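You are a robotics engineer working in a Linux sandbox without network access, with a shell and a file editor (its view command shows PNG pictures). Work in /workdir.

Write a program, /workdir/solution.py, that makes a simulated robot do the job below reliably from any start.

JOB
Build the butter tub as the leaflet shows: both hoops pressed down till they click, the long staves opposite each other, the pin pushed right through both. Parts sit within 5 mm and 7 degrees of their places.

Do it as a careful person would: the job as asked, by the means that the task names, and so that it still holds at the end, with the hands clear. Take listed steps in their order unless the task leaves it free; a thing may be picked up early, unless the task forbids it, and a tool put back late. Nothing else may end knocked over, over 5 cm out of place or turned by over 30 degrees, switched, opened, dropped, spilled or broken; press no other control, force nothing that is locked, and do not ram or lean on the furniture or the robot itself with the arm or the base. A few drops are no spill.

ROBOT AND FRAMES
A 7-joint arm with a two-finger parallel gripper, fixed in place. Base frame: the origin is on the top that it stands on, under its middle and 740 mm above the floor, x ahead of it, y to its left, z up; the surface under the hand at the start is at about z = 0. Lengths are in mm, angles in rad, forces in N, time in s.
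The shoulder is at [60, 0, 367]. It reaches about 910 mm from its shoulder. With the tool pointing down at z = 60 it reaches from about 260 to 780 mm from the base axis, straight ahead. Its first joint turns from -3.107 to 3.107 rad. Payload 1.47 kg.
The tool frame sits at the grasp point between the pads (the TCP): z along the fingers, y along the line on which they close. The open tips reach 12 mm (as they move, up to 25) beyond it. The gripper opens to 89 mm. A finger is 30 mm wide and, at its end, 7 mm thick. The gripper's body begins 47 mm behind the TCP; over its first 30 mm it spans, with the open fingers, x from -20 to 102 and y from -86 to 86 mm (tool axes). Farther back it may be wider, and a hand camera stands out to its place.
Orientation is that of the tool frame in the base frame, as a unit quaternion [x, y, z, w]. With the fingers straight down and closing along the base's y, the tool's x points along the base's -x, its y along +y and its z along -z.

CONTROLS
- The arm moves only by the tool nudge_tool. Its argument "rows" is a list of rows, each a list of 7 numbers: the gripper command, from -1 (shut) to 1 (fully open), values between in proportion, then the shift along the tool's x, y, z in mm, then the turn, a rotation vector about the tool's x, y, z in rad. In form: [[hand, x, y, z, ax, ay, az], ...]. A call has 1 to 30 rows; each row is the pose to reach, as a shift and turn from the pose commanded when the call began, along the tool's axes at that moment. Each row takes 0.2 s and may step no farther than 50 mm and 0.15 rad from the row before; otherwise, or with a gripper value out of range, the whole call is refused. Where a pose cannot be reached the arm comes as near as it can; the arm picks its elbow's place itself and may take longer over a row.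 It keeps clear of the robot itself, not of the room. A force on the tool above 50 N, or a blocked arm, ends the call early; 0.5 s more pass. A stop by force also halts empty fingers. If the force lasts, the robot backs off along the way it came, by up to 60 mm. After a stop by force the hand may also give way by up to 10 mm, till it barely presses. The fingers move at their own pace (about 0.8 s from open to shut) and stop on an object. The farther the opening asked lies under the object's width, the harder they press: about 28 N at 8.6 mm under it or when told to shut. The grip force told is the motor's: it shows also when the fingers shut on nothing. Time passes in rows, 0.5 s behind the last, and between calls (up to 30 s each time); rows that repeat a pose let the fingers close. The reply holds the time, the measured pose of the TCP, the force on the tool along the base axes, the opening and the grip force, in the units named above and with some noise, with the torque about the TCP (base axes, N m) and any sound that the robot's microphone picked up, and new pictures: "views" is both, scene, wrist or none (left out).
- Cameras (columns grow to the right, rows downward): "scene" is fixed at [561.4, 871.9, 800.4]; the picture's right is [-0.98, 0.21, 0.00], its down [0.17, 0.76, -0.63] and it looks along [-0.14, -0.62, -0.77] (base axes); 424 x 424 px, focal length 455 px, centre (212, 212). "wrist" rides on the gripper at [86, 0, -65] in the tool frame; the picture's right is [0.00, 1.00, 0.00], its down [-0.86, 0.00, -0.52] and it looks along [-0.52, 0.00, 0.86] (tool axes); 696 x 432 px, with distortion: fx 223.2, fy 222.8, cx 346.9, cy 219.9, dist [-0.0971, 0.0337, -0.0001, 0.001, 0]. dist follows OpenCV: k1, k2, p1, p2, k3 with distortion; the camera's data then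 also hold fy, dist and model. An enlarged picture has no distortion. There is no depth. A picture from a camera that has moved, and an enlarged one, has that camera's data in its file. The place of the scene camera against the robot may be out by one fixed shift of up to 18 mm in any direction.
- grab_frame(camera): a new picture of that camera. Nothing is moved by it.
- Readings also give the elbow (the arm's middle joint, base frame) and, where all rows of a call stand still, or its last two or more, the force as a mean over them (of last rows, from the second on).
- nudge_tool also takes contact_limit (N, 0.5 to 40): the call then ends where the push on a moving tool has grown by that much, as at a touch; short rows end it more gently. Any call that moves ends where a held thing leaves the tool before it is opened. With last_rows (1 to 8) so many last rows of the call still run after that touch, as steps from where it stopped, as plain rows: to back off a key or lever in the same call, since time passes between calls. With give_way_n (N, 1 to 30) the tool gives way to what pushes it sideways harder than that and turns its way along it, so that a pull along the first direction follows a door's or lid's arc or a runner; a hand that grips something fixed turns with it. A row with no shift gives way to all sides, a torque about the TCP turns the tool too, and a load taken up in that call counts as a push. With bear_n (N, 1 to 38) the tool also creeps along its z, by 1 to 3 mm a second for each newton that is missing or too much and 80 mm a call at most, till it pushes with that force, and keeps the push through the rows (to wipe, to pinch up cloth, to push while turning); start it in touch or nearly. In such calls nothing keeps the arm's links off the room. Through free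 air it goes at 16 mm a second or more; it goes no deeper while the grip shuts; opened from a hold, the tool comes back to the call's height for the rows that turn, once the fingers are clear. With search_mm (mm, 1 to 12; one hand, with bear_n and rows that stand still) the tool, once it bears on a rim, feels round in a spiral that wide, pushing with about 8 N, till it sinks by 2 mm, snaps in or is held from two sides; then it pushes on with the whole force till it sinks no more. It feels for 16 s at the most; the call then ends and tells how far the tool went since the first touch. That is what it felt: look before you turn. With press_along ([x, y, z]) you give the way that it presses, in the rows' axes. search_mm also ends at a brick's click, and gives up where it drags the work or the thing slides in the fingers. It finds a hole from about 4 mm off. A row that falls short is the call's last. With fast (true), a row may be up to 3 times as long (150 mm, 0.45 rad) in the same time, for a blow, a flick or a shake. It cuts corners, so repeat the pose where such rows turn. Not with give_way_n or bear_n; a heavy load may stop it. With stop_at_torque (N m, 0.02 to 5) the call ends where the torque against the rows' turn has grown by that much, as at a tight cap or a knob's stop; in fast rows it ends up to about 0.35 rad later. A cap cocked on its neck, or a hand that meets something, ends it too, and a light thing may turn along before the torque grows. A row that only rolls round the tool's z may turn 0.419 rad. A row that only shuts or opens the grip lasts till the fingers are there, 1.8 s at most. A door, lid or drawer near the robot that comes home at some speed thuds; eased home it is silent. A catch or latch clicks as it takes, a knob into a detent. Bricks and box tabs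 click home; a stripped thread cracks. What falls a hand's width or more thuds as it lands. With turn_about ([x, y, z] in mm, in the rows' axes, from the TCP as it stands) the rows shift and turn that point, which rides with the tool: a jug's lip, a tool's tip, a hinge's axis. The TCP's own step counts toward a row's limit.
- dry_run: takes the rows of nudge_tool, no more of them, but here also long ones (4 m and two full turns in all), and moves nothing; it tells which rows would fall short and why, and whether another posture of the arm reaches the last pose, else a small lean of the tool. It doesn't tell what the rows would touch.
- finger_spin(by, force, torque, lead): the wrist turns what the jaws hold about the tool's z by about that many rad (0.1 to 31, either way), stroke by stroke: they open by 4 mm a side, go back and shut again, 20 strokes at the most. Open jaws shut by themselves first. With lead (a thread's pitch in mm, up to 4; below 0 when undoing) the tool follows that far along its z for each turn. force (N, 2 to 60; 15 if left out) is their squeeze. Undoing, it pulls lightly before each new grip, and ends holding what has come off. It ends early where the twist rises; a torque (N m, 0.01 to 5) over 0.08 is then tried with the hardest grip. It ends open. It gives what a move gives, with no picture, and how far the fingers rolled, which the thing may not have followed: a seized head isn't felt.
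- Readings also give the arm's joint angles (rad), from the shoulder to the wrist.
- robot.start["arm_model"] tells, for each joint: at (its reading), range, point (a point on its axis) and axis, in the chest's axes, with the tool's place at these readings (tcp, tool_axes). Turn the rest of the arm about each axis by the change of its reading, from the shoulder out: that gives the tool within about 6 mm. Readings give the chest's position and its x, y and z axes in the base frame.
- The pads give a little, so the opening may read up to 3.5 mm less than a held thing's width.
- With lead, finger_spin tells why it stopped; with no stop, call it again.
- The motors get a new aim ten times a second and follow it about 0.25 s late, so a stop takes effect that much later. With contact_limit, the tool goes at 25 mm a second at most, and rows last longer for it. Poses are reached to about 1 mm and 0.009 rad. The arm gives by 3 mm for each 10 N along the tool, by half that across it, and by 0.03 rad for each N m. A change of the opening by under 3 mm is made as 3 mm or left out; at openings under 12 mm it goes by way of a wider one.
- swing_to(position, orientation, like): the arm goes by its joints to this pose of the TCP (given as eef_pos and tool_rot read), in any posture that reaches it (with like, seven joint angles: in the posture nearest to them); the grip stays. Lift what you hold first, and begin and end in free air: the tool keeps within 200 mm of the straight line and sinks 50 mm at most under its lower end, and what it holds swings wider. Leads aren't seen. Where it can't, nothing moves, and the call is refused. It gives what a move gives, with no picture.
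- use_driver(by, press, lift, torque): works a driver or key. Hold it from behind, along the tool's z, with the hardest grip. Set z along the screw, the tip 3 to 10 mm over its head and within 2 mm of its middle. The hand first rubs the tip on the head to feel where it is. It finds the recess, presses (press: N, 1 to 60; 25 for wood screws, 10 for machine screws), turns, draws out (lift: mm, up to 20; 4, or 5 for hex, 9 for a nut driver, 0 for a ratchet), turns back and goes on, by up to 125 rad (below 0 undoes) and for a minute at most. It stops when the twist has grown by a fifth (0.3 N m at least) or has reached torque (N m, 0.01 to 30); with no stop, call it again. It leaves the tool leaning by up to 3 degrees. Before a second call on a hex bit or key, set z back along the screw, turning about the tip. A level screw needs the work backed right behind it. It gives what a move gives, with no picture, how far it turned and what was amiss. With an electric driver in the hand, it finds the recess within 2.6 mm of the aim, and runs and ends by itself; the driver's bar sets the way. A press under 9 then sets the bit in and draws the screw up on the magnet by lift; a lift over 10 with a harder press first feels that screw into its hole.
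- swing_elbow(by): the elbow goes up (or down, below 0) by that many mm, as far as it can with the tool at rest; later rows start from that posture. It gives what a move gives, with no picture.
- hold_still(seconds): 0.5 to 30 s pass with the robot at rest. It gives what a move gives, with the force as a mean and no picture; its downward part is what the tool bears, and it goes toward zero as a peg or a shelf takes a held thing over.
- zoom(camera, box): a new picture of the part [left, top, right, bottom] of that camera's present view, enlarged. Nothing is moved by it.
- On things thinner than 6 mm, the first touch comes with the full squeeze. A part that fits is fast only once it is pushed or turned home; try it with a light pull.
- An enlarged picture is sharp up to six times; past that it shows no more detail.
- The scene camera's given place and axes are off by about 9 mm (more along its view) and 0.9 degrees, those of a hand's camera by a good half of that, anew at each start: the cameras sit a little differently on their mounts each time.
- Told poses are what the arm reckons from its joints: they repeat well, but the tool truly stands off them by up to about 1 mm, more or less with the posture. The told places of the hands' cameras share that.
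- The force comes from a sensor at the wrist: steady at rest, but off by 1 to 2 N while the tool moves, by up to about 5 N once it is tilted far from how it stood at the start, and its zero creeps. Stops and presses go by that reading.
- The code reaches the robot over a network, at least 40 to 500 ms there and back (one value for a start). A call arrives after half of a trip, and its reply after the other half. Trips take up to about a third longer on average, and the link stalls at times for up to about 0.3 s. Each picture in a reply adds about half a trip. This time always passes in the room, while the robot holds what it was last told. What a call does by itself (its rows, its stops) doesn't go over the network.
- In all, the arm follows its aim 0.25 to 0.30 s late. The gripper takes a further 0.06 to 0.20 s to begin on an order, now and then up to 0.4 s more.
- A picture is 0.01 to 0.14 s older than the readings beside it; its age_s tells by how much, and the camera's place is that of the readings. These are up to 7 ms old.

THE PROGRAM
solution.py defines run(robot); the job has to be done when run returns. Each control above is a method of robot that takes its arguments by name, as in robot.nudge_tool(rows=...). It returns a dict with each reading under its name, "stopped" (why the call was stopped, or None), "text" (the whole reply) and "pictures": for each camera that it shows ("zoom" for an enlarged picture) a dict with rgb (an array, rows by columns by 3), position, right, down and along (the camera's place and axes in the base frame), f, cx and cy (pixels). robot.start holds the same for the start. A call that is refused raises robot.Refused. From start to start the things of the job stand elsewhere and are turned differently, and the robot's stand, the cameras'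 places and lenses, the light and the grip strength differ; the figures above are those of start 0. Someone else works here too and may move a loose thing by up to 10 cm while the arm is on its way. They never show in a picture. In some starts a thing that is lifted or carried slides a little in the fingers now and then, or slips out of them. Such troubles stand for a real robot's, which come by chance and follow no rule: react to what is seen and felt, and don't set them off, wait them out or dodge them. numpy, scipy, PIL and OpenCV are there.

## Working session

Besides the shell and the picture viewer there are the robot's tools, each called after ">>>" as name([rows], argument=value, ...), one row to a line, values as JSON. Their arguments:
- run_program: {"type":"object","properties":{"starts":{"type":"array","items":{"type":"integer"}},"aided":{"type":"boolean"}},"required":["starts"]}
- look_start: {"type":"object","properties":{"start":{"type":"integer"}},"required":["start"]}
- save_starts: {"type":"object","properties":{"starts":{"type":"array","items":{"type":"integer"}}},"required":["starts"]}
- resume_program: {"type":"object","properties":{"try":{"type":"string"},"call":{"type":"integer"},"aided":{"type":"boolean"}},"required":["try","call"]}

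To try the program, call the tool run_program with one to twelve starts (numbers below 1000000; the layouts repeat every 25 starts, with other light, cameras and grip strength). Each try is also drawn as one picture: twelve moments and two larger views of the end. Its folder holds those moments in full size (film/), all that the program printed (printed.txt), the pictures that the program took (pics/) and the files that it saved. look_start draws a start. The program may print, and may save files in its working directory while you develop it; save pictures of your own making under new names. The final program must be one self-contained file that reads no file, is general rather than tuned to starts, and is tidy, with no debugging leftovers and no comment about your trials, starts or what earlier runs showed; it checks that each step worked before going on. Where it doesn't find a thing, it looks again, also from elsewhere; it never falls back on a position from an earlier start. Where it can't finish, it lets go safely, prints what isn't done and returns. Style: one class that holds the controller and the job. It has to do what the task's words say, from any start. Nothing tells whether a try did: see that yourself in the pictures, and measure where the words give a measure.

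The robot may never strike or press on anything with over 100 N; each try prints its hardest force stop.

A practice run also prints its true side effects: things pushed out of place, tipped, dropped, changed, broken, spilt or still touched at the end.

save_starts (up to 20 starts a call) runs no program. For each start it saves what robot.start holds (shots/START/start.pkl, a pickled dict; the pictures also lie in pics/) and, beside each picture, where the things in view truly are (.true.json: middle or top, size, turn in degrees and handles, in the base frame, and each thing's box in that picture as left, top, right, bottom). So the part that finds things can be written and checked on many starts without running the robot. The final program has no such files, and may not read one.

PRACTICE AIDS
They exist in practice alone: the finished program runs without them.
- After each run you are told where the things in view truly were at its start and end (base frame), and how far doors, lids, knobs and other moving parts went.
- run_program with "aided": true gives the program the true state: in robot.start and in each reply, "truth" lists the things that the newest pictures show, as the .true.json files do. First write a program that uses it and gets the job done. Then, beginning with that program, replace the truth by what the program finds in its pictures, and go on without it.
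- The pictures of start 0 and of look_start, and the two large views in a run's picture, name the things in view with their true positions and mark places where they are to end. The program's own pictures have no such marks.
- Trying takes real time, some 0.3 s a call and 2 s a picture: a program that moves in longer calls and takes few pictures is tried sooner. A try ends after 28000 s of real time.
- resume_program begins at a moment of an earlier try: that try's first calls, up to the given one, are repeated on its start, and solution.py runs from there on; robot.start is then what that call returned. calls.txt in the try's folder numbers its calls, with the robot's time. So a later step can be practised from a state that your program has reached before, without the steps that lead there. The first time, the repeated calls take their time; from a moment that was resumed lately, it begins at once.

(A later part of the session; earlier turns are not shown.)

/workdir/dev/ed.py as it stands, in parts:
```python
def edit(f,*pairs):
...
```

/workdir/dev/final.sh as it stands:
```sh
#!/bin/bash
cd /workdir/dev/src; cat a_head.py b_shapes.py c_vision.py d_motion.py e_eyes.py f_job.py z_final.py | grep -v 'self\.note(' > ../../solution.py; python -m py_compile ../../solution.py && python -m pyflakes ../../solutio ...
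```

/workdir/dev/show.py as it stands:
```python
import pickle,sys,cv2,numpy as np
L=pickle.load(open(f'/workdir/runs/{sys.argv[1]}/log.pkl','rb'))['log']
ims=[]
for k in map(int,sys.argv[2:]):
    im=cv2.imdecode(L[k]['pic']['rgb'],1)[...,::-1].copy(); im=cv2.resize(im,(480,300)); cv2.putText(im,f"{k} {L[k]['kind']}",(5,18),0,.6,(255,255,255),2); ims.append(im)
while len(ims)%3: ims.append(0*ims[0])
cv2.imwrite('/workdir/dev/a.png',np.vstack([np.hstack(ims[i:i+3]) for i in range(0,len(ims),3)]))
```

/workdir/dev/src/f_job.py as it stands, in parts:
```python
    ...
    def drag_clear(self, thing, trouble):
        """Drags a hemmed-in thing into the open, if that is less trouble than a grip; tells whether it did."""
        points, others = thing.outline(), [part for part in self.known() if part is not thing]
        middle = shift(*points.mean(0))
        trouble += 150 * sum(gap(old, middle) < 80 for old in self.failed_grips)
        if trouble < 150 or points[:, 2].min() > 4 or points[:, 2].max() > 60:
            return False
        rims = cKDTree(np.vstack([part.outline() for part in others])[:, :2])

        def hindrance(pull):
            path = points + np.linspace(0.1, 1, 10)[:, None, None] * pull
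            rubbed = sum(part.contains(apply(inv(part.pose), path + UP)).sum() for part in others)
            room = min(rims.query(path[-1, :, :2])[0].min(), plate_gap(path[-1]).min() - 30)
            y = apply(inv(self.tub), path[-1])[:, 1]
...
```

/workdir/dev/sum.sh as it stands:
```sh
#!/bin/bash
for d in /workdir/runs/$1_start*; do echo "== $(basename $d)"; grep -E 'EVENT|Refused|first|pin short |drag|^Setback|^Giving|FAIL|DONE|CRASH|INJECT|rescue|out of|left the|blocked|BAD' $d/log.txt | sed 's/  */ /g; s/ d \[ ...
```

View /workdir/dev/a.png

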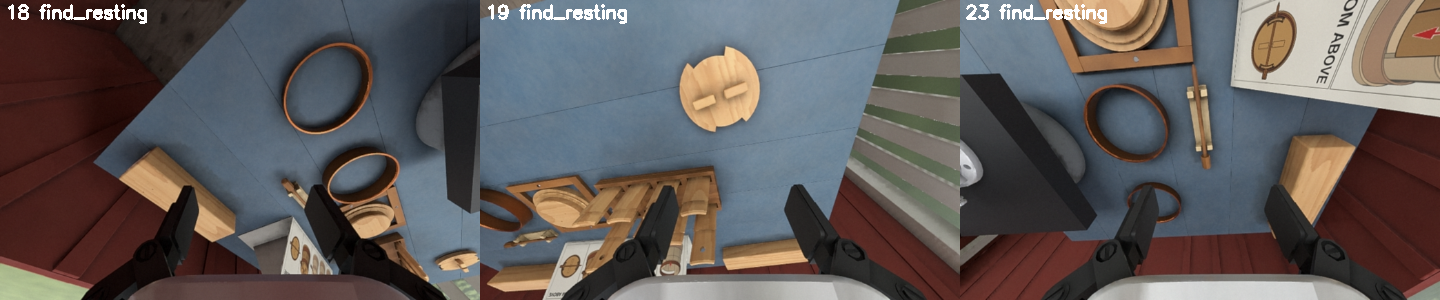

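>>> run_program(starts=[614,616,617,618,619,620,621,622], aided=true)

```text
start 614: the program ran to its end; ended at 1333 s after 712 calls; force stops 0; side effects: none; picture: runs/076_start614/film.png
truly, at the start (base frame, mm): long stave middle [692.0, 89.0, 77.0], turned -139.0 degrees; short stave middle [633.0, 157.0, 58.0], turned -139.0 degrees; short stave middle [580.0, 111.0, 58.0], turned -139.0 degrees; short stave middle [527.0, 65.0, 58.0], turned -139.0 degrees; long stave middle [533.0, -48.0, 77.0], turned -139.0 degrees; short stave middle [474.0, 19.0, 58.0], turned -139.0 degrees; short stave middle [639.0, 43.0, 58.0], turned -139.0 degrees; short stave middle [586.0, -3.0, 58.0], turned -139.0 degrees; tub lid middle [688.0, 350.0, 17.0], turned -101.0 degrees; locking pin middle [316.0, -234.0, 22.0], turned -140.0 degrees; wide hoop middle [167.0, -180.0, 14.0], turned -117.0 degrees; narrow hoop middle [8.0, -299.0, 10.0], turned -149.0 degrees; tub leaflet middle [597.0, -208.0, 133.0], turned -134.0 degrees; pin rest middle [319.0, -232.0, 12.0], turned -140.0 degrees; tub bottom middle [318.0, -64.0, 15.0], turned -135.0 degrees; stave stand middle [583.0, 55.0, 11.0], turned -139.0 degrees
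truly, at the end (base frame, mm): long stave middle [360.0, -22.0, 85.0], turned 135.0 degrees; short stave middle [360.0, -107.0, 66.0], turned 45.0 degrees; short stave middle [259.0, -64.0, 66.0], turned -90.0 degrees; long stave middle [277.0, -105.0, 85.0], turned -46.0 degrees; short stave middle [276.0, -22.0, 66.0], turned -135.0 degrees; short stave middle [318.0, -124.0, 66.0], turned 0.0 degrees; short stave middle [319.0, -5.0, 66.0], turned -180.0 degrees; tub lid middle [319.0, -63.0, 127.0], turned -135.0 degrees; locking pin middle [318.0, -64.0, 131.0], turned -135.0 degrees; wide hoop middle [318.0, -65.0, 26.0], turned -88.0 degrees; narrow hoop middle [318.0, -65.0, 104.0], turned -121.0 degrees; tub bottom middle [318.0, -65.0, 15.0], turned -135.0 degrees; pin rest middle [319.0, -231.0, 12.0], turned -139.0 degrees; tub leaflet middle [597.0, -208.0, 133.0], turned -134.0 degrees
['DONE 1333.0']

start 616: the program ran to its end; ended at 999 s after 699 calls; force stops 0; side effects: none; picture: runs/076_start616/film.png
truly, at the start (base frame, mm): long stave middle [700.0, 107.0, 77.0], turned -144.0 degrees; short stave middle [647.0, 180.0, 58.0], turned -144.0 degrees; short stave middle [590.0, 138.0, 58.0], turned -144.0 degrees; short stave middle [534.0, 97.0, 58.0], turned -144.0 degrees; long stave middle [531.0, -17.0, 77.0], turned -144.0 degrees; short stave middle [478.0, 55.0, 58.0], turned -144.0 degrees; short stave middle [644.0, 66.0, 58.0], turned -144.0 degrees; short stave middle [587.0, 24.0, 58.0], turned -144.0 degrees; tub lid middle [792.0, 286.0, 17.0], turned 56.0 degrees; locking pin middle [272.0, -418.0, 7.0], turned 49.0 degrees; wide hoop middle [187.0, -181.0, 14.0], turned -128.0 degrees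; stave stand middle [589.0, 81.0, 11.0], turned -144.0 degrees
truly, at the end (base frame, mm): long stave middle [361.0, -22.0, 85.0], turned 134.0 degrees; short stave middle [360.0, -106.0, 66.0], turned 45.0 degrees; short stave middle [277.0, -22.0, 66.0], turned -135.0 degrees; long stave middle [276.0, -106.0, 85.0], turned -46.0 degrees; short stave middle [319.0, -5.0, 66.0], turned 180.0 degrees; short stave middle [317.0, -123.0, 66.0], turned 0.0 degrees; short stave middle [260.0, -63.0, 66.0], turned -90.0 degrees; tub lid middle [318.0, -63.0, 127.0], turned -135.0 degrees; locking pin middle [319.0, -63.0, 131.0], turned -135.0 degrees; wide hoop middle [318.0, -63.0, 26.0], turned -98.0 degrees; narrow hoop middle [318.0, -63.0, 104.0], turned -109.0 degrees; tub bottom middle [318.0, -63.0, 15.0], turned -135.0 degrees; pin rest middle [248.0, -304.0, 12.0], turned -135.0 degrees; tub leaflet middle [587.0, -222.0, 133.0], turned -139.0 degrees
['DONE 998.6']

start 617: the program ran to its end; ended at 1072 s after 689 calls; force stops 0; side effects: none; picture: runs/076_start617/film.png
truly, at the start (base frame, mm): long stave middle [699.0, 149.0, 77.0], turned -152.0 degrees; short stave middle [656.0, 228.0, 58.0], turned -152.0 degrees; short stave middle [594.0, 195.0, 58.0], turned -152.0 degrees; short stave middle [533.0, 162.0, 58.0], turned -152.0 degrees; long stave middle [513.0, 50.0, 77.0], turned -152.0 degrees; short stave middle [471.0, 129.0, 58.0], turned -152.0 degrees; short stave middle [637.0, 115.0, 58.0], turned -152.0 degrees; short stave middle [575.0, 82.0, 58.0], turned -152.0 degrees; tub lid middle [759.0, 297.0, 17.0], turned -131.0 degrees; locking pin middle [280.0, -408.0, 7.0], turned 52.0 degrees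; wide hoop middle [226.0, -143.0, 14.0], turned -138.0 degrees; narrow hoop middle [49.0, -273.0, 10.0], turned -154.0 degrees; stave stand middle [585.0, 139.0, 11.0], turned -152.0 degrees; tub bottom middle [354.0, -28.0, 15.0], turned -135.0 degrees; tub leaflet middle [619.0, -191.0, 133.0], turned -138.0 degrees
truly, at the end (base frame, mm): long stave middle [397.0, 13.0, 85.0], turned 134.0 degrees; short stave middle [354.0, 31.0, 66.0], turned -180.0 degrees; short stave middle [312.0, 14.0, 66.0], turned -135.0 degrees; short stave middle [295.0, -28.0, 66.0], turned -90.0 degrees; long stave middle [312.0, -71.0, 85.0], turned -45.0 degrees; short stave middle [413.0, -29.0, 66.0], turned 90.0 degrees; short stave middle [396.0, -71.0, 66.0], turned 45.0 degrees; short stave middle [354.0, -87.0, 66.0], turned 0.0 degrees; tub lid middle [353.0, -28.0, 127.0], turned -135.0 degrees; locking pin middle [355.0, -29.0, 131.0], turned -136.0 degrees; wide hoop middle [354.0, -28.0, 26.0], turned -139.0 degrees; narrow hoop middle [354.0, -28.0, 104.0], turned -126.0 degrees; tub bottom middle [354.0, -28.0, 15.0], turned -135.0 degrees; pin rest middle [283.0, -269.0, 12.0], turned -135.0 degrees; tub leaflet middle [619.0, -191.0, 133.0], turned -138.0 degrees; stave stand middle [558.0, 120.0, 11.0], turned -147.0 degrees
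['DONE 1072.1']

start 618: the program ran to its end; ended at 1058 s after 663 calls; force stops 0; side effects: none; picture: runs/076_start618/film.png
truly, at the start (base frame, mm): long stave middle [508.0, 212.0, 77.0], turned -137.0 degrees; short stave middle [447.0, 278.0, 58.0], turned -137.0 degrees; short stave middle [395.0, 231.0, 58.0], turned -137.0 degrees; short stave middle [344.0, 183.0, 58.0], turned -137.0 degrees; long stave middle [353.0, 70.0, 77.0], turned -137.0 degrees; short stave middle [292.0, 136.0, 58.0], turned -137.0 degrees; short stave middle [456.0, 164.0, 58.0], turned -137.0 degrees; short stave middle [405.0, 117.0, 58.0], turned -137.0 degrees; tub lid middle [651.0, 312.0, 17.0], turned 101.0 degrees; locking pin middle [198.0, -345.0, 22.0], turned -136.0 degrees; wide hoop middle [151.0, -229.0, 14.0], turned -130.0 degrees; narrow hoop middle [-73.0, -280.0, 10.0], turned -115.0 degrees; tub leaflet middle [492.0, -289.0, 133.0], turned -144.0 degrees; tub bottom middle [283.0, -99.0, 15.0], turned -135.0 degrees; stave stand middle [400.0, 174.0, 11.0], turned -137.0 degrees
truly, at the end (base frame, mm): long stave middle [326.0, -57.0, 85.0], turned 135.0 degrees; short stave middle [283.0, -159.0, 66.0], turned -1.0 degrees; long stave middle [241.0, -141.0, 85.0], turned -45.0 degrees; short stave middle [284.0, -40.0, 66.0], turned -180.0 degrees; short stave middle [241.0, -57.0, 66.0], turned -135.0 degrees; short stave middle [224.0, -99.0, 66.0], turned -90.0 degrees; tub lid middle [284.0, -99.0, 127.0], turned 45.0 degrees; locking pin middle [284.0, -98.0, 131.0], turned -135.0 degrees; wide hoop middle [283.0, -99.0, 26.0], turned -100.0 degrees; narrow hoop middle [283.0, -99.0, 104.0], turned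 -84.0 degrees; tub bottom middle [283.0, -99.0, 15.0], turned -135.0 degrees; pin rest middle [201.0, -343.0, 12.0], turned -135.0 degrees; tub leaflet middle [492.0, -289.0, 133.0], turned -144.0 degrees
['DONE 1057.6']

start 619: the program ran to its end; ended at 1068 s after 692 calls; force stops 0; side effects: none; picture: runs/076_start619/film.png
truly, at the start (base frame, mm): long stave middle [327.0, 225.0, 77.0], turned -80.0 degrees; short stave middle [238.0, 209.0, 58.0], turned -80.0 degrees; short stave middle [251.0, 140.0, 58.0], turned -80.0 degrees; short stave middle [263.0, 71.0, 58.0], turned -80.0 degrees; long stave middle [364.0, 19.0, 77.0], turned -80.0 degrees; short stave middle [275.0, 3.0, 58.0], turned -80.0 degrees; short stave middle [339.0, 156.0, 58.0], turned -80.0 degrees; short stave middle [352.0, 87.0, 58.0], turned -80.0 degrees; tub lid middle [97.0, 299.0, 17.0], turned -106.0 degrees; locking pin middle [435.0, -432.0, 7.0], turned 94.0 degrees; wide hoop middle [245.0, -350.0, 14.0], turned -82.0 degrees; narrow hoop middle [159.0, -567.0, 10.0], turned -107.0 degrees; tub leaflet middle [574.0, -45.0, 133.0], turned -93.0 degrees; tub bottom middle [270.0, -170.0, 15.0], turned -90.0 degrees; stave stand middle [301.0, 114.0, 11.0], turned -80.0 degrees
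truly, at the end (base frame, mm): long stave middle [270.0, -110.0, 85.0], turned 180.0 degrees; short stave middle [229.0, -211.0, 66.0], turned -45.0 degrees; short stave middle [330.0, -171.0, 66.0], turned 90.0 degrees; short stave middle [312.0, -212.0, 66.0], turned 45.0 degrees; long stave middle [271.0, -229.0, 85.0], turned 0.0 degrees; short stave middle [211.0, -170.0, 66.0], turned -90.0 degrees; tub lid middle [271.0, -170.0, 127.0], turned 90.0 degrees; locking pin middle [270.0, -170.0, 131.0], turned -89.0 degrees; wide hoop middle [270.0, -170.0, 26.0], turned -52.0 degrees; narrow hoop middle [270.0, -170.0, 104.0], turned -75.0 degrees; tub bottom middle [270.0, -170.0, 15.0], turned -90.0 degrees; pin rest middle [390.0, -391.0, 12.0], turned -90.0 degrees; tub leaflet middle [574.0, -45.0, 133.0], turned -93.0 degrees
['DONE 1067.6']

start 620: the program ran to its end; ended at 1147 s after 703 calls; force stops 0; side effects: none; picture: runs/076_start620/film.png
truly, at the start (base frame, mm): long stave middle [554.0, 291.0, 77.0], turned -118.0 degrees; short stave middle [475.0, 333.0, 58.0], turned -118.0 degrees; short stave middle [442.0, 271.0, 58.0], turned -118.0 degrees; short stave middle [410.0, 208.0, 58.0], turned -118.0 degrees; long stave middle [457.0, 105.0, 77.0], turned -118.0 degrees; short stave middle [378.0, 146.0, 58.0], turned -118.0 degrees; short stave middle [522.0, 229.0, 58.0], turned -118.0 degrees; short stave middle [490.0, 167.0, 58.0], turned -118.0 degrees; tub lid middle [712.0, 359.0, 17.0], turned 167.0 degrees; locking pin middle [269.0, -254.0, 22.0], turned -155.0 degrees; wide hoop middle [167.0, -140.0, 14.0], turned -136.0 degrees; narrow hoop middle [31.0, -286.0, 10.0], turned -114.0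 degrees; tub leaflet middle [590.0, -189.0, 133.0], turned -134.0 degrees; tub bottom middle [354.0, -28.0, 15.0], turned -135.0 degrees; pin rest middle [272.0, -253.0, 12.0], turned -155.0 degrees; stave stand middle [466.0, 219.0, 11.0], turned -118.0 degrees
truly, at the end (base frame, mm): long stave middle [397.0, 13.0, 85.0], turned 134.0 degrees; short stave middle [355.0, 30.0, 66.0], turned -180.0 degrees; short stave middle [295.0, -28.0, 66.0], turned -90.0 degrees; short stave middle [312.0, 14.0, 66.0], turned -134.0 degrees; long stave middle [312.0, -71.0, 85.0], turned -45.0 degrees; short stave middle [396.0, -70.0, 66.0], turned 45.0 degrees; short stave middle [354.0, -87.0, 66.0], turned 0.0 degrees; tub lid middle [355.0, -29.0, 127.0], turned 45.0 degrees; locking pin middle [354.0, -28.0, 131.0], turned -135.0 degrees; wide hoop middle [354.0, -28.0, 26.0], turned -105.0 degrees; narrow hoop middle [354.0, -28.0, 104.0], turned -83.0 degrees; tub bottom middle [354.0, -28.0, 15.0], turned -135.0 degrees; pin rest middle [273.0, -253.0, 12.0], turned -155.0 degrees; tub leaflet middle [590.0, -189.0, 133.0], turned -134.0 degrees
['DONE 1146.6']

start 621: the program ran to its end; ended at 1342 s after 831 calls; force stops 0; side effects: none; picture: runs/076_start621/film.png
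truly, at the start (base frame, mm): long stave middle [623.0, 20.0, 77.0], turned -162.0 degrees; short stave middle [595.0, 105.0, 58.0], turned -162.0 degrees; short stave middle [529.0, 84.0, 58.0], turned -162.0 degrees; short stave middle [462.0, 62.0, 58.0], turned -162.0 degrees; long stave middle [423.0, -45.0, 77.0], turned -162.0 degrees; short stave middle [396.0, 41.0, 58.0], turned -162.0 degrees; short stave middle [556.0, -2.0, 58.0], turned -162.0 degrees; short stave middle [490.0, -23.0, 58.0], turned -162.0 degrees; tub lid middle [576.0, 345.0, 17.0], turned -106.0 degrees; locking pin middle [242.0, -356.0, 22.0], turned -115.0 degrees; wide hoop middle [136.0, -209.0, 14.0], turned -150.0 degrees; narrow hoop middle [-64.0, -294.0, 10.0], turned -118.0 degrees; tub leaflet middle [551.0, -268.0, 133.0], turned -135.0 degrees; tub bottom middle [283.0, -99.0, 15.0], turned -135.0 degrees; pin rest middle [243.0, -353.0, 12.0], turned -115.0 degrees; stave stand middle [509.0, 30.0, 11.0], turned -162.0 degrees
truly, at the end (base frame, mm): long stave middle [325.0, -56.0, 85.0], turned 135.0 degrees; short stave middle [325.0, -139.0, 66.0], turned 45.0 degrees; short stave middle [284.0, -158.0, 66.0], turned 1.0 degrees; short stave middle [271.0, -199.0, 16.0], turned 76.0 degrees; long stave middle [240.0, -141.0, 85.0], turned -44.0 degrees; short stave middle [342.0, -98.0, 66.0], turned 91.0 degrees; short stave middle [241.0, -55.0, 66.0], turned -136.0 degrees; short stave middle [224.0, -98.0, 66.0], turned -90.0 degrees; tub lid middle [576.0, 345.0, 17.0], turned -106.0 degrees; locking pin middle [242.0, -355.0, 22.0], turned -115.0 degrees; wide hoop middle [282.0, -99.0, 26.0], turned -121.0 degrees; narrow hoop middle [-64.0,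 -294.0, 10.0], turned -118.0 degrees; tub bottom middle [282.0, -99.0, 15.0], turned -135.0 degrees; pin rest middle [243.0, -353.0, 12.0], turned -114.0 degrees; tub leaflet middle [551.0, -268.0, 133.0], turned -135.0 degrees; stave stand middle [509.0, 30.0, 11.0], turned -162.0 degrees
['FAILED set the staves']

start 622: the program ran to its end; ended at 1048 s after 693 calls; force stops 0; side effects: none; picture: runs/076_start622/film.png
truly, at the start (base frame, mm): long stave middle [535.0, 299.0, 77.0], turned -112.0 degrees; short stave middle [452.0, 333.0, 58.0], turned -112.0 degrees; short stave middle [425.0, 269.0, 58.0], turned -112.0 degrees; short stave middle [399.0, 204.0, 58.0], turned -112.0 degrees; long stave middle [455.0, 105.0, 77.0], turned -112.0 degrees; short stave middle [372.0, 139.0, 58.0], turned -112.0 degrees; short stave middle [508.0, 235.0, 58.0], turned -112.0 degrees; short stave middle [482.0, 170.0, 58.0], turned -112.0 degrees; tub lid middle [677.0, 338.0, 17.0], turned -131.0 degrees; locking pin middle [294.0, -405.0, 7.0], turned 59.0 degrees; wide hoop middle [215.0, -136.0, 14.0], turned -136.0 degrees; narrow hoop middle [123.0, -372.0, 10.0], turned -141.0 degrees; stave stand middle [453.0, 219.0, 11.0], turned -112.0 degrees; tub bottom middle [354.0, -28.0, 15.0], turned -135.0 degrees
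truly, at the end (base frame, mm): long stave middle [396.0, 14.0, 85.0], turned 136.0 degrees; short stave middle [294.0, -28.0, 66.0], turned -90.0 degrees; short stave middle [353.0, 30.0, 66.0], turned -179.0 degrees; short stave middle [311.0, 13.0, 66.0], turned -135.0 degrees; long stave middle [312.0, -69.0, 85.0], turned -46.0 degrees; short stave middle [355.0, -87.0, 66.0], turned 0.0 degrees; short stave middle [413.0, -28.0, 66.0], turned 91.0 degrees; tub lid middle [356.0, -28.0, 127.0], turned 45.0 degrees; locking pin middle [353.0, -28.0, 131.0], turned -135.0 degrees; wide hoop middle [354.0, -28.0, 26.0], turned -106.0 degrees; narrow hoop middle [354.0, -28.0, 104.0], turned -112.0 degrees; tub bottom middle [354.0, -28.0, 15.0], turned -135.0 degrees; pin rest middle [283.0, -269.0, 12.0], turned -135.0 degrees; tub leaflet middle [566.0, -128.0, 133.0], turned -134.0 degrees
['DONE 1047.5']
```

```bash
cd /workdir; dev/sum.sh 076 120; tail -60 runs/076_start621/log.txt | cut -c1-230
```

```text
== 076_start614
EVENT slide short stave [-0.1 -1.2 1. ] -0.0| [84 t699] inspect short stave 0.76 err [-1. 2. 2.3] tilt 0/0 BAD|EVENT slide short stave [-0.6 -1.4 0.7] -0.0| [135 t1177] drag [-34.2 -17.4 -0. ] [2.1, 1.1, 9.3]| [154 t1327] pin short 0.03 [0.6, 0.5, -0.9]|DONE 1333.0|
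== 076_start616
EVENT slide locking pin [ 3.5 -0.3 -2. ] 0.0| [131 t866] drag [-101.1 -36.2 -0. ] [3.1, 1.3, 5.4]| [150 t995] pin short -0.25 [0.0, 0.1, -1.1]|DONE 998.6|
== 076_start617
 [42 t230] track locking pin 0.75 err [ 2.9 -1.5 -0.8] tilt 2/2 BAD| [43 t240] hold locking pin 0.62 0.62 0.65 err [ 3.8 -1.4 -0.1] tilt 2/2 BAD| [131 t945] drag [-75.7 -30.4 -0. ] [5.2, 2.9, 7.4]| [132 t946] still tub lid 0.21 err [11.5 -4.8 -0. ] tilt 0/0 BAD| [150 t1068] pin short 0.07 [0.2, 0.6, -1.0]| [151 t1070] inspect locking pin 0.74 err [ 2. -1. 2.5] tilt 1/0 BAD|DONE 1072.1|
== 076_start618
 [142 t1053] pin short 0.15 [-0.9, -0.2, -0.6]|DONE 1057.6|
== 076_start619
 [95 t625] inspect short stave 0.68 err [ 0.3 -4.1 -1.1] tilt 1/0 BAD| [116 t765] inspect short stave 0.78 err [-1.1 -1.9 2.4] tilt 1/0 BAD| [150 t1063] pin short 0.15 [0.8, -0.6, -1.5]|DONE 1067.6|
== 076_start620
EVENT slide long stave [-0. -0.1 4. ] 0.0|EVENT slide short stave [-0.7 -0.8 6.5] -0.0|EVENT slide short stave [-0.3 0.6 6.1] 0.0| [131 t993] drag [-55.1 -32.8 -0. ] [2.6, 1.7, 6.3]| !! stopped in row 4: the held thing left the tool [658.2 331.5 68.1] [ 0.4 1.1 0.2 1.1 -0.2 0.9 -0.8] 0.0|Setback: the tub lid slipped out| [153 t1142] pin short -0.39 [0.3, -0.2, 0.1]|DONE 1146.6|
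== 076_start621
 !! stopped in row 13: the held thing left the tool [387.1 -64. 280. ] [-0.5 -0.4 0.3 2.6 0.1 1. 0.9] 0.0|Setback: the short stave slipped out|EVENT slide short stave [0.2 0.4 5.6] -0.0|EVENT slide short stave [ 0.1 -0.3 5.6] -1.0| [119 t745] inspect short stave 0.73 err [-0.3 -2.3 2.2] tilt 0/0 BAD| [121 t767] drag [ 7.8 -29. 0. ] [-1.0, 2.1, 6.6]|Setback: it found no way there; nothing moved| [131 t830] rescue [16.1 72.8] [-18.6 -0. 61.5] 64.42 upright 1.0| !! stopped in row 8: the held thing left the tool [ 262.6 -188.5 279.3] [ 0.6 1. -2. 2.4 -2.3 -1.3 2. ] 0.0|Setback: the short stave slipped out| [154 t1005] rescue [35.3 17.2] [-15.8 -9.3 68.5] 59.24 upright 0.0|Setback: the fingers did not get down to the short stave| [161 t1058] rescue [35.3 17.2] [-15.8 -9.3 48.5] 59.24 upright 0.0|Setback: the fingers did not get down to the short stave| [168 t1116] rescue [35.3 17.2] [-15.8 -9.3 18.5] 59.24 upright 0.0|Setback: the fingers did not get down to the short stave| [175 t1152] rescue [39.3 49.9] [-19.6 -0. 89.2] 64.42 upright 1.0|Setback: the fingers did not get down to the short stave| [182 t1219] rescue [49.7 40.1] [-16.7 -9.8 10.8] 59.24 upright 0.0|Setback: the fingers did not get down to the short stave| [189 t1281] rescue [35.3 17.2] [-15.8 -9.3 48.5] 59.24 upright 0.0|Setback: the fingers did not get down to the short stave| [196 t1325] rescue [35.3 17.2] [-15.8 -9.3 68.5] 59.24 upright 0.0|Setback: the fingers did not get down to the short stave|Giving up: too many tries went wrong|FAILED set the staves|
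== 076_start622
EVENT slide locking pin [ 3.2 -0.1 -0.3] -1.0|EVENT slide long stave [-0. -0.2 6.5] -0.0|EVENT slide short stave [-0.7 0.3 6.4] 0.0|EVENT slide narrow hoop [3. 0.8 3.6] 1.0| [142 t1043] pin short -0.42 [0.2, -0.2, 0.3]|DONE 1047.5|
RECOVER at [ 55.8 102.9  45. ]
  [177 t1182] choose 6.51 0
  [180 t1192] review long stave d [-0.1  0.2  0.2] [ 0.1  0.  -0.1] 0.74 err [-0.5  0.7 -0.2] tilt 1/0
  [180 t1192] review long stave d [ 0.  -0.2  0.2] [-0.1  0.  -0.1] 0.73 err [-0.4  0.2 -0.3] tilt 0/0
  [180 t1192] review short stave d [-0.5  0.4  0.1] [ 0.2  0.2 -0.2] 0.68 err [0.4 0.3 0.2] tilt 0/0
  [180 t1192] review short stave d [-0.5  0.1  0.3] [0.1 0.3 0. ] 0.72 err [-0.3 -0.7  0.2] tilt 2/0
  [180 t1192] review short stave d [-0.5  0.2  0.1] [ 0.   0.3 -0. ] 0.64 err [-0.2 -0.7  0.2] tilt 1/0
  [180 t1192] review short stave d [-1.3  1.1  0.1] [0.8 0.9 0.3] 0.72 err [-0.5  0.5 -0.3] tilt 1/0
  [180 t1192] review short stave d [-0.2 -0.2  0.2] [-0.1  0.1 -0.1] 0.8 err [-0.1  0.1  0. ] tilt 0/0
  [180 t1192] choose 8.93 0
  [181 t1202] still short stave d [0.  0.2 0.1] [-0.1  0.   0. ] 0.76 err [-0.1 -0.4  0.2] tilt 89/90
  [182 t1202] still short stave d [-0.  -0.  -0.3] [ 0. -0. -0.] 0.76 err [-0.1 -0.4 -0.1] tilt 89/90
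  [182 t1202] spot [340.  60.] 3.24 382.77
  [182 t1202] choose 728.78 -1
  wrist -1 [ 0.2  0.5 -1.4  1.8 -2.6 -1.3 -2.1]
  [182 t1219] rescue [49.7 40.1] [-16.7  -9.8  10.8] 59.24 upright 0.0
  [183 t1233] track short stave d [ 0.   0.5 -0.3] [ 0.3 -0.  -0. ] 0.78 err [-0.1 -0.2 -0.3] tilt 89/90
  [184 t1234] track short stave d [0.  0.1 0.2] [ 0. -0. -0.] 0.79 err [-0.1 -0.1 -0.2] tilt 89/90
Setback: the fingers did not get down to the short stave
RECOVER at [118.5  28.   40.4]
  wrist 0 [-0.8 -0.3  0.   2.3  0.   1.1  1.6]
  [184 t1263] choose 5.7 0
  [187 t1271] review long stave d [ 0.3 -0.7 -1. ] [-0.   0.1  0. ] 0.73 err [-0.1  0.1 -1.2] tilt 1/0
  [187 t1271] review long stave d [ 0.3  0.9 -0.4] [ 0.3 -0.2  0.2] 0.7 err [-0.3  0.7 -0.6] tilt 0/0
  [187 t1271] review short stave d [ 0.5 -0.4 -0.9] [ 0.  -0.4 -0. ] 0.68 err [ 0.5 -0.1 -0.7] tilt 1/0
  [187 t1271] review short stave d [-0.1  0.3  0.3] [ 0.7  0.2 -0.6] 0.71 err [-0.3 -1.   0.6] tilt 1/0
  [187 t1271] review short stave d [ 0.3  0.6 -0.8] [ 0.1 -0.3  0.2] 0.64 err [-0.2 -0.2 -0.6] tilt 1/0
  [187 t1271] review short stave d [ 2.  -0.8 -1. ] [-0.5 -0.7 -0.4] 0.76 err [ 0.9  0.3 -1.3] tilt 0/0
  [187 t1271] review short stave d [ 0.8 -0.4 -1. ] [-0.  -0.  -0.2] 0.77 err [ 0.7 -0.2 -1. ] tilt 0/0
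  [187 t1271] choose 9.03 0
  [188 t1281] still short stave d [-0.  -0.4  0.1] [-0.4  0.   0. ] 0.75 err [-0.1 -0.2 -0.1] tilt 89/90
  [189 t1281] still short stave d [ 0.   0.1 -0. ] [ 0.1 -0.  -0. ] 0.76 err [-0.1 -0.2 -0.1] tilt 89/90
  [189 t1281] spot [340.  60.] 3.24 382.77
  [189 t1281] choose 758.98 0
  [189 t1281] rescue [35.3 17.2] [-15.8  -9.3  48.5] 59.24 upright 0.0
  [190 t1295] track short stave d [-0.  -0.2 -0.3] [ 0.2 -0.  -0. ] 0.7 err [-0.1 -0.6 -0.4] tilt 89/90
  [191 t1296] track short stave d [ 0.   0.4 -0.1] [ 0.1 -0.  -0. ] 0.66 err [-0.1 -0.2 -0.5] tilt 89/90
Setback: the fingers did not get down to the short stave
RECOVER at [94.9 65.9 39.4]
  [191 t1306] choose 6.6 0
  [194 t1316] review long stave d [-0.1  0.1  0.7] [-0.1 -0.1 -0. ] 0.76 err [-0.2  0.3 -0.5] tilt 0/0
  [194 t1316] review long stave d [-0.5 -0.5  0.2] [-0.2  0.1 -0.1] 0.65 err [-0.7  0.5 -0.4] tilt 0/0
  [194 t1316] review short stave d [-0.4  0.2  0.4] [-0.1  0.2  0.3] 0.68 err [ 0.3  0.1 -0.3] tilt 1/0
  [194 t1316] review short stave d [ 0.5 -0.9 -0.9] [-0.7 -0.4  0.6] 0.73 err [-0.2 -1.3 -0.4] tilt 2/0
  [194 t1316] review short stave d [-0.6  0.3  0.4] [ 0.3  0.3 -0.1] 0.62 err [-0.5 -0.1 -0.2] tilt 1/0
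  [194 t1316] review short stave d [-1.7  1.1  0.8] [0.6 0.6 0.4] 0.73 err [-0.2  0.9 -0.5] tilt 1/0
  [194 t1316] review short stave d [-0.3  0.4  0.7] [ 0.1 -0.   0.2] 0.8 err [ 0.4  0.1 -0.3] tilt 0/0
  [194 t1316] choose 9.07 0
  [195 t1325] still short stave d [ 0.  -0.   0.5] [-0.3  0.   0. ] 0.75 err [-0.1  0.1 -0. ] tilt 89/90
  [196 t1325] still short stave d [-0.  -0.4 -0.2] [-0.1  0.   0. ] 0.77 err [-0.1 -0.3 -0.2] tilt 89/90
  [196 t1325] spot [340.  60.] 3.24 382.77
  [196 t1325] choose 787.35 0
  [196 t1325] rescue [35.3 17.2] [-15.8  -9.3  68.5] 59.24 upright 0.0
  [197 t1334] track short stave d [0.  0.8 0.5] [ 0.5 -0.  -0. ] 0.82 err [-0.1  0.1  0.2] tilt 89/90
  [198 t1335] track short stave d [-0.  -0.  -0.2] [ 0. -0. -0.] 0.79 err [-0.1  0.1  0. ] tilt 89/90
Setback: the fingers did not get down to the short stave
Giving up: too many tries went wrong
Not done: set the staves, set the narrow hoop, press the narrow hoop home, set the lid, push the pin through.
FAILED set the staves
TRUTH [('long stave', [-60.0, -1.0, 85.0], 0), ('short stave', [-1.0, 58.0, 66.0], 0), ('short stave', [41.0, 42.0, 66.0], 0), ('short stave', [79.0, 62.0, 16.0], 90), ('long stave', [60.0, -1.0, 85.0], 0), ('short stave', [-42.0,
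```

```bash
cd /workdir; grep -nE 'choose [0-9]{2,}|!!|Setback|RECOVER|rescue|drag|spot|fallen|swing' runs/076_start621/log.txt | cut -c1-200 | head -70; python dev/show.py 076_start621 120 152 153 155 156 176
```

```text
12:  [13 t66] choose 16.28 0
14:  [14 t71] choose 22.69 0
38:  [31 t190] choose 11.94 0
40:  [32 t205] choose 16.54 0
52:  [43 t253] choose 48.65 1
65:   !! heard: snap [283.1 -98.9  71. ] [-1.1  0.5  1.   2.7  2.1 -0.4 -0.5] 0.0
68:  [49 t312] choose 10.45 1
75:  [55 t336] choose 12.8 1
86:  [62 t379] choose 50.33 0
104:   !! heard: thud [387.1 -64.  280. ] [-0.5 -0.4  0.3  2.6  0.1  1.   0.9] 0.0
105:   !! stopped in row 13: the held thing left the tool [387.1 -64.  280. ] [-0.5 -0.4  0.3  2.6  0.1  1.   0.9] 0.0
106:Setback: the short stave slipped out
107:RECOVER at [-98.3  48.9 280. ]
121:  [84 t512] fallen short stave d [-118.7  104.8    5.5] [-111.6   26.6  112.4] 0.78 err [ 0.1  0.3 -0.3] tilt 90/90
133:  [91 t566] choose 21.25 -1
168:  [112 t705] choose 49.68 -1
182:  [120 t750] choose 251.82 -1
184:  [121 t767] drag [  7.8 -29.    0. ] [-1.0, 2.1, 6.6]
185:  [121 t768] choose 13.27 0
186:  [121 t776] swing refused [ 0.7  0.2 -1.8  1.8 -2.6 -0.7 -2. ]
187:Setback: it found no way there; nothing moved
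188:RECOVER at [ 86.7 273.2 420.6]
202:  [130 t830] fallen short stave d [-105.1  130.3    4.8] [-110.8   27.2  112.9] 0.81 err [ 0.2 -0.7 -0.1] tilt 89/90
204:  [131 t830] spot [340.  60.] 3.24 382.77
205:  [131 t830] choose 348.79 0
206:  [131 t830] rescue [16.1 72.8] [-18.6  -0.   61.5] 64.42 upright 1.0
215:  [141 t900] fallen short stave d [339.8  59.9   0. ] [  0.    0.  138.9] 0.83 err [ 0.2  0.2 -0. ] tilt 0/0
216:  [141 t900] choose 29.3 -1
221:   !! heard: thud [ 262.6 -188.5  279.3] [ 0.6  1.  -2.   2.4 -2.3 -1.3  2. ] 0.0
222:   !! stopped in row 8: the held thing left the tool [ 262.6 -188.5  279.3] [ 0.6  1.  -2.   2.4 -2.3 -1.3  2. ] 0.0
223:Setback: the short stave slipped out
224:RECOVER at [ 77.7  48.8 279.3]
238:  [153 t1005] fallen short stave d [105.3  19.5  14.3] [-90.6  51.9  92.7] 0.8 err [-0.1 -0.2 -0. ] tilt 89/90
240:  [154 t1005] spot [340.  60.] 3.24 382.77
241:  [154 t1005] choose 700.29 0
242:  [154 t1005] rescue [35.3 17.2] [-15.8  -9.3  68.5] 59.24 upright 0.0
245:Setback: the fingers did not get down to the short stave
246:RECOVER at [86.4 82.4 42.3]
258:  [161 t1058] spot [340.  60.] 3.24 382.77
259:  [161 t1058] choose 712.92 0
260:  [161 t1058] rescue [35.3 17.2] [-15.8  -9.3  48.5] 59.24 upright 0.0
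263:Setback: the fingers did not get down to the short stave
264:RECOVER at [96.1 64.6 39.3]
276:  [168 t1102] spot [340.  60.] 3.24 382.77
277:  [168 t1102] choose 692.6 0
279:  [168 t1116] rescue [35.3 17.2] [-15.8  -9.3  18.5] 59.24 upright 0.0
282:Setback: the fingers did not get down to the short stave
283:RECOVER at [109.9  39.1  39.3]
295:  [175 t1152] spot [340.  60.] 3.24 382.77
296:  [175 t1152] choose 728.15 0
297:  [175 t1152] rescue [39.3 49.9] [-19.6  -0.   89.2] 64.42 upright 1.0
300:Setback: the fingers did not get down to the short stave
301:RECOVER at [ 55.8 102.9  45. ]
313:  [182 t1202] spot [340.  60.] 3.24 382.77
314:  [182 t1202] choose 728.78 -1
316:  [182 t1219] rescue [49.7 40.1] [-16.7  -9.8  10.8] 59.24 upright 0.0
319:Setback: the fingers did not get down to the short stave
320:RECOVER at [118.5  28.   40.4]
333:  [189 t1281] spot [340.  60.] 3.24 382.77
334:  [189 t1281] choose 758.98 0
335:  [189 t1281] rescue [35.3 17.2] [-15.8  -9.3  48.5] 59.24 upright 0.0
338:Setback: the fingers did not get down to the short stave
339:RECOVER at [94.9 65.9 39.4]
351:  [196 t1325] spot [340.  60.] 3.24 382.77
352:  [196 t1325] choose 787.35 0
353:  [196 t1325] rescue [35.3 17.2] [-15.8  -9.3  68.5] 59.24 upright 0.0
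356:Setback: the fingers did not get down to the short stave
```

View /workdir/dev/a.png

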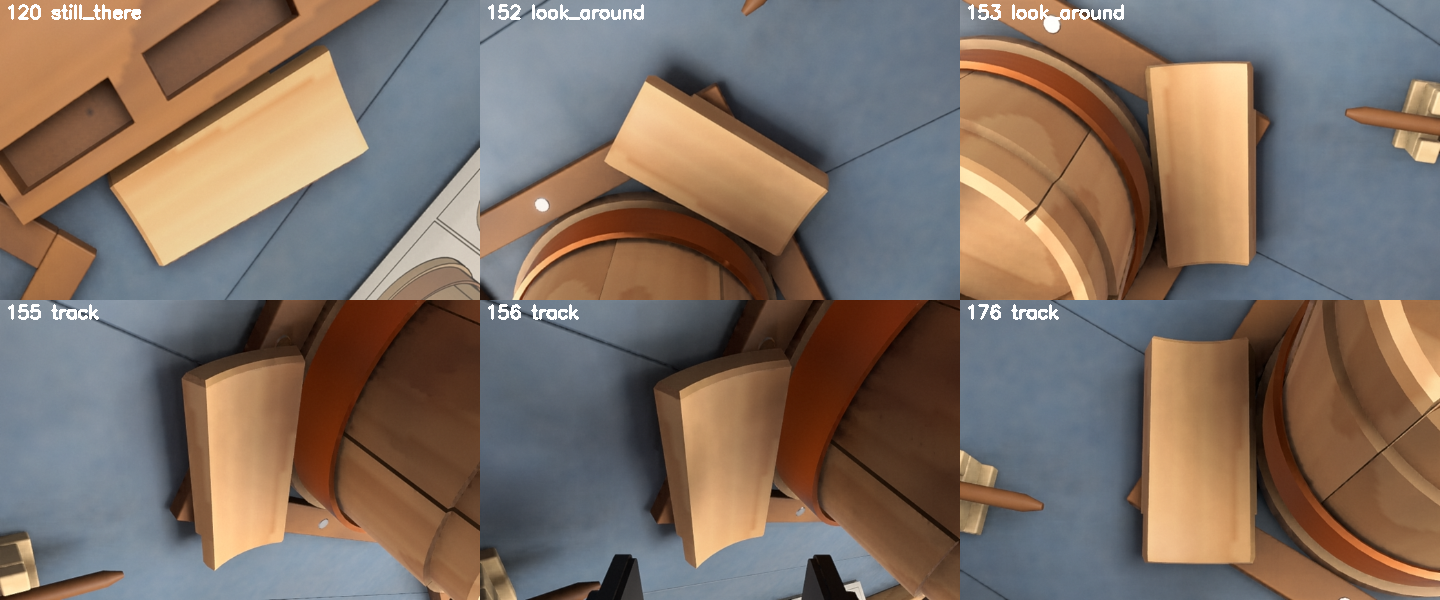

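```bash
cd /workdir/dev; python - <<'E'
from ed import edit
edit('f_job.py',
('''        if trouble < 150 or points[:, 2].min() > 4 or points[:, 2].max() > 60:''','''        if trouble < 150 or points[:, 2].max() > 60:'''))
E
cat src/y_drop.py src/z_all.py; ls ../runs | sed 's/_start.*//' | uniq -c | tail -30; grep -l INJECT ../runs/*/log.txt | wc -l
```

```text
class Dropper(Dev):
    """Test only: lets go in mid-carry."""
    armed = None; takes = 0; PLAN = None
    def take(self, thing, *a):
        super().take(thing, *a); self.z0 = self.tool[2, 3]
        if self.takes == 0: self.rng = np.random.default_rng(int(abs(self.tool[0, 3]) * 10) + int(self.lens['f'] * 100)); self.plan = self.PLAN(); print('PLAN', self.plan)
        self.armed = int(self.rng.integers(2, 24 if thing is not self.pin else 14)) if self.takes in self.plan else None
        self.takes += 1
    def send(self, poses, **options):
        if self.holding and self.armed is not None and not options and self.tool[2, 3] > self.z0 + 20:
            if self.armed < len(poses):
                k, self.armed = self.armed, None; thing = self.holding
                steps = [inv(self.tool) @ p for p in poses[:k + 2]][:30]
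                rows = [[self.hand if i < k else (self.opening + 16) / 44.4 - 1, *map(float, place(s)), *map(float, rotation_vector(s))] for i, s in enumerate(steps)]
                self.read(self.robot.nudge_tool(rows=rows)); self.holding = None; self.grip(0)
                print('INJECT', thing.name, (inv(self.tub) @ thing.pose)[:3, 3]); thing.lose()
                raise Setback(f'the {thing.name} slipped out')
            self.armed -= len(poses)
        return super().send(poses, **options)
class All(Dropper):
    def PLAN(self): return sorted(int(k) for k in self.rng.choice(19, 3, replace=False))
Dev = All
      2 047
      1 048
      1 049
      4 050
      4 051
     12 052
      1 053
      1 054
      8 055
      3 056
      3 057
     10 058
      5 059
      1 060
      1 061
      2 062
      1 063
      8 064
      1 065
      1 066
      8 067
      1 068
      6 069
      1 070
      1 071
      1 072
      1 073
     10 074
      8 075
      8 076
18
```

```bash
cd /workdir/dev; ./mk.sh z_dev.py y_drop.py z_all.py
```

```text
1790 ../../solution.py
```

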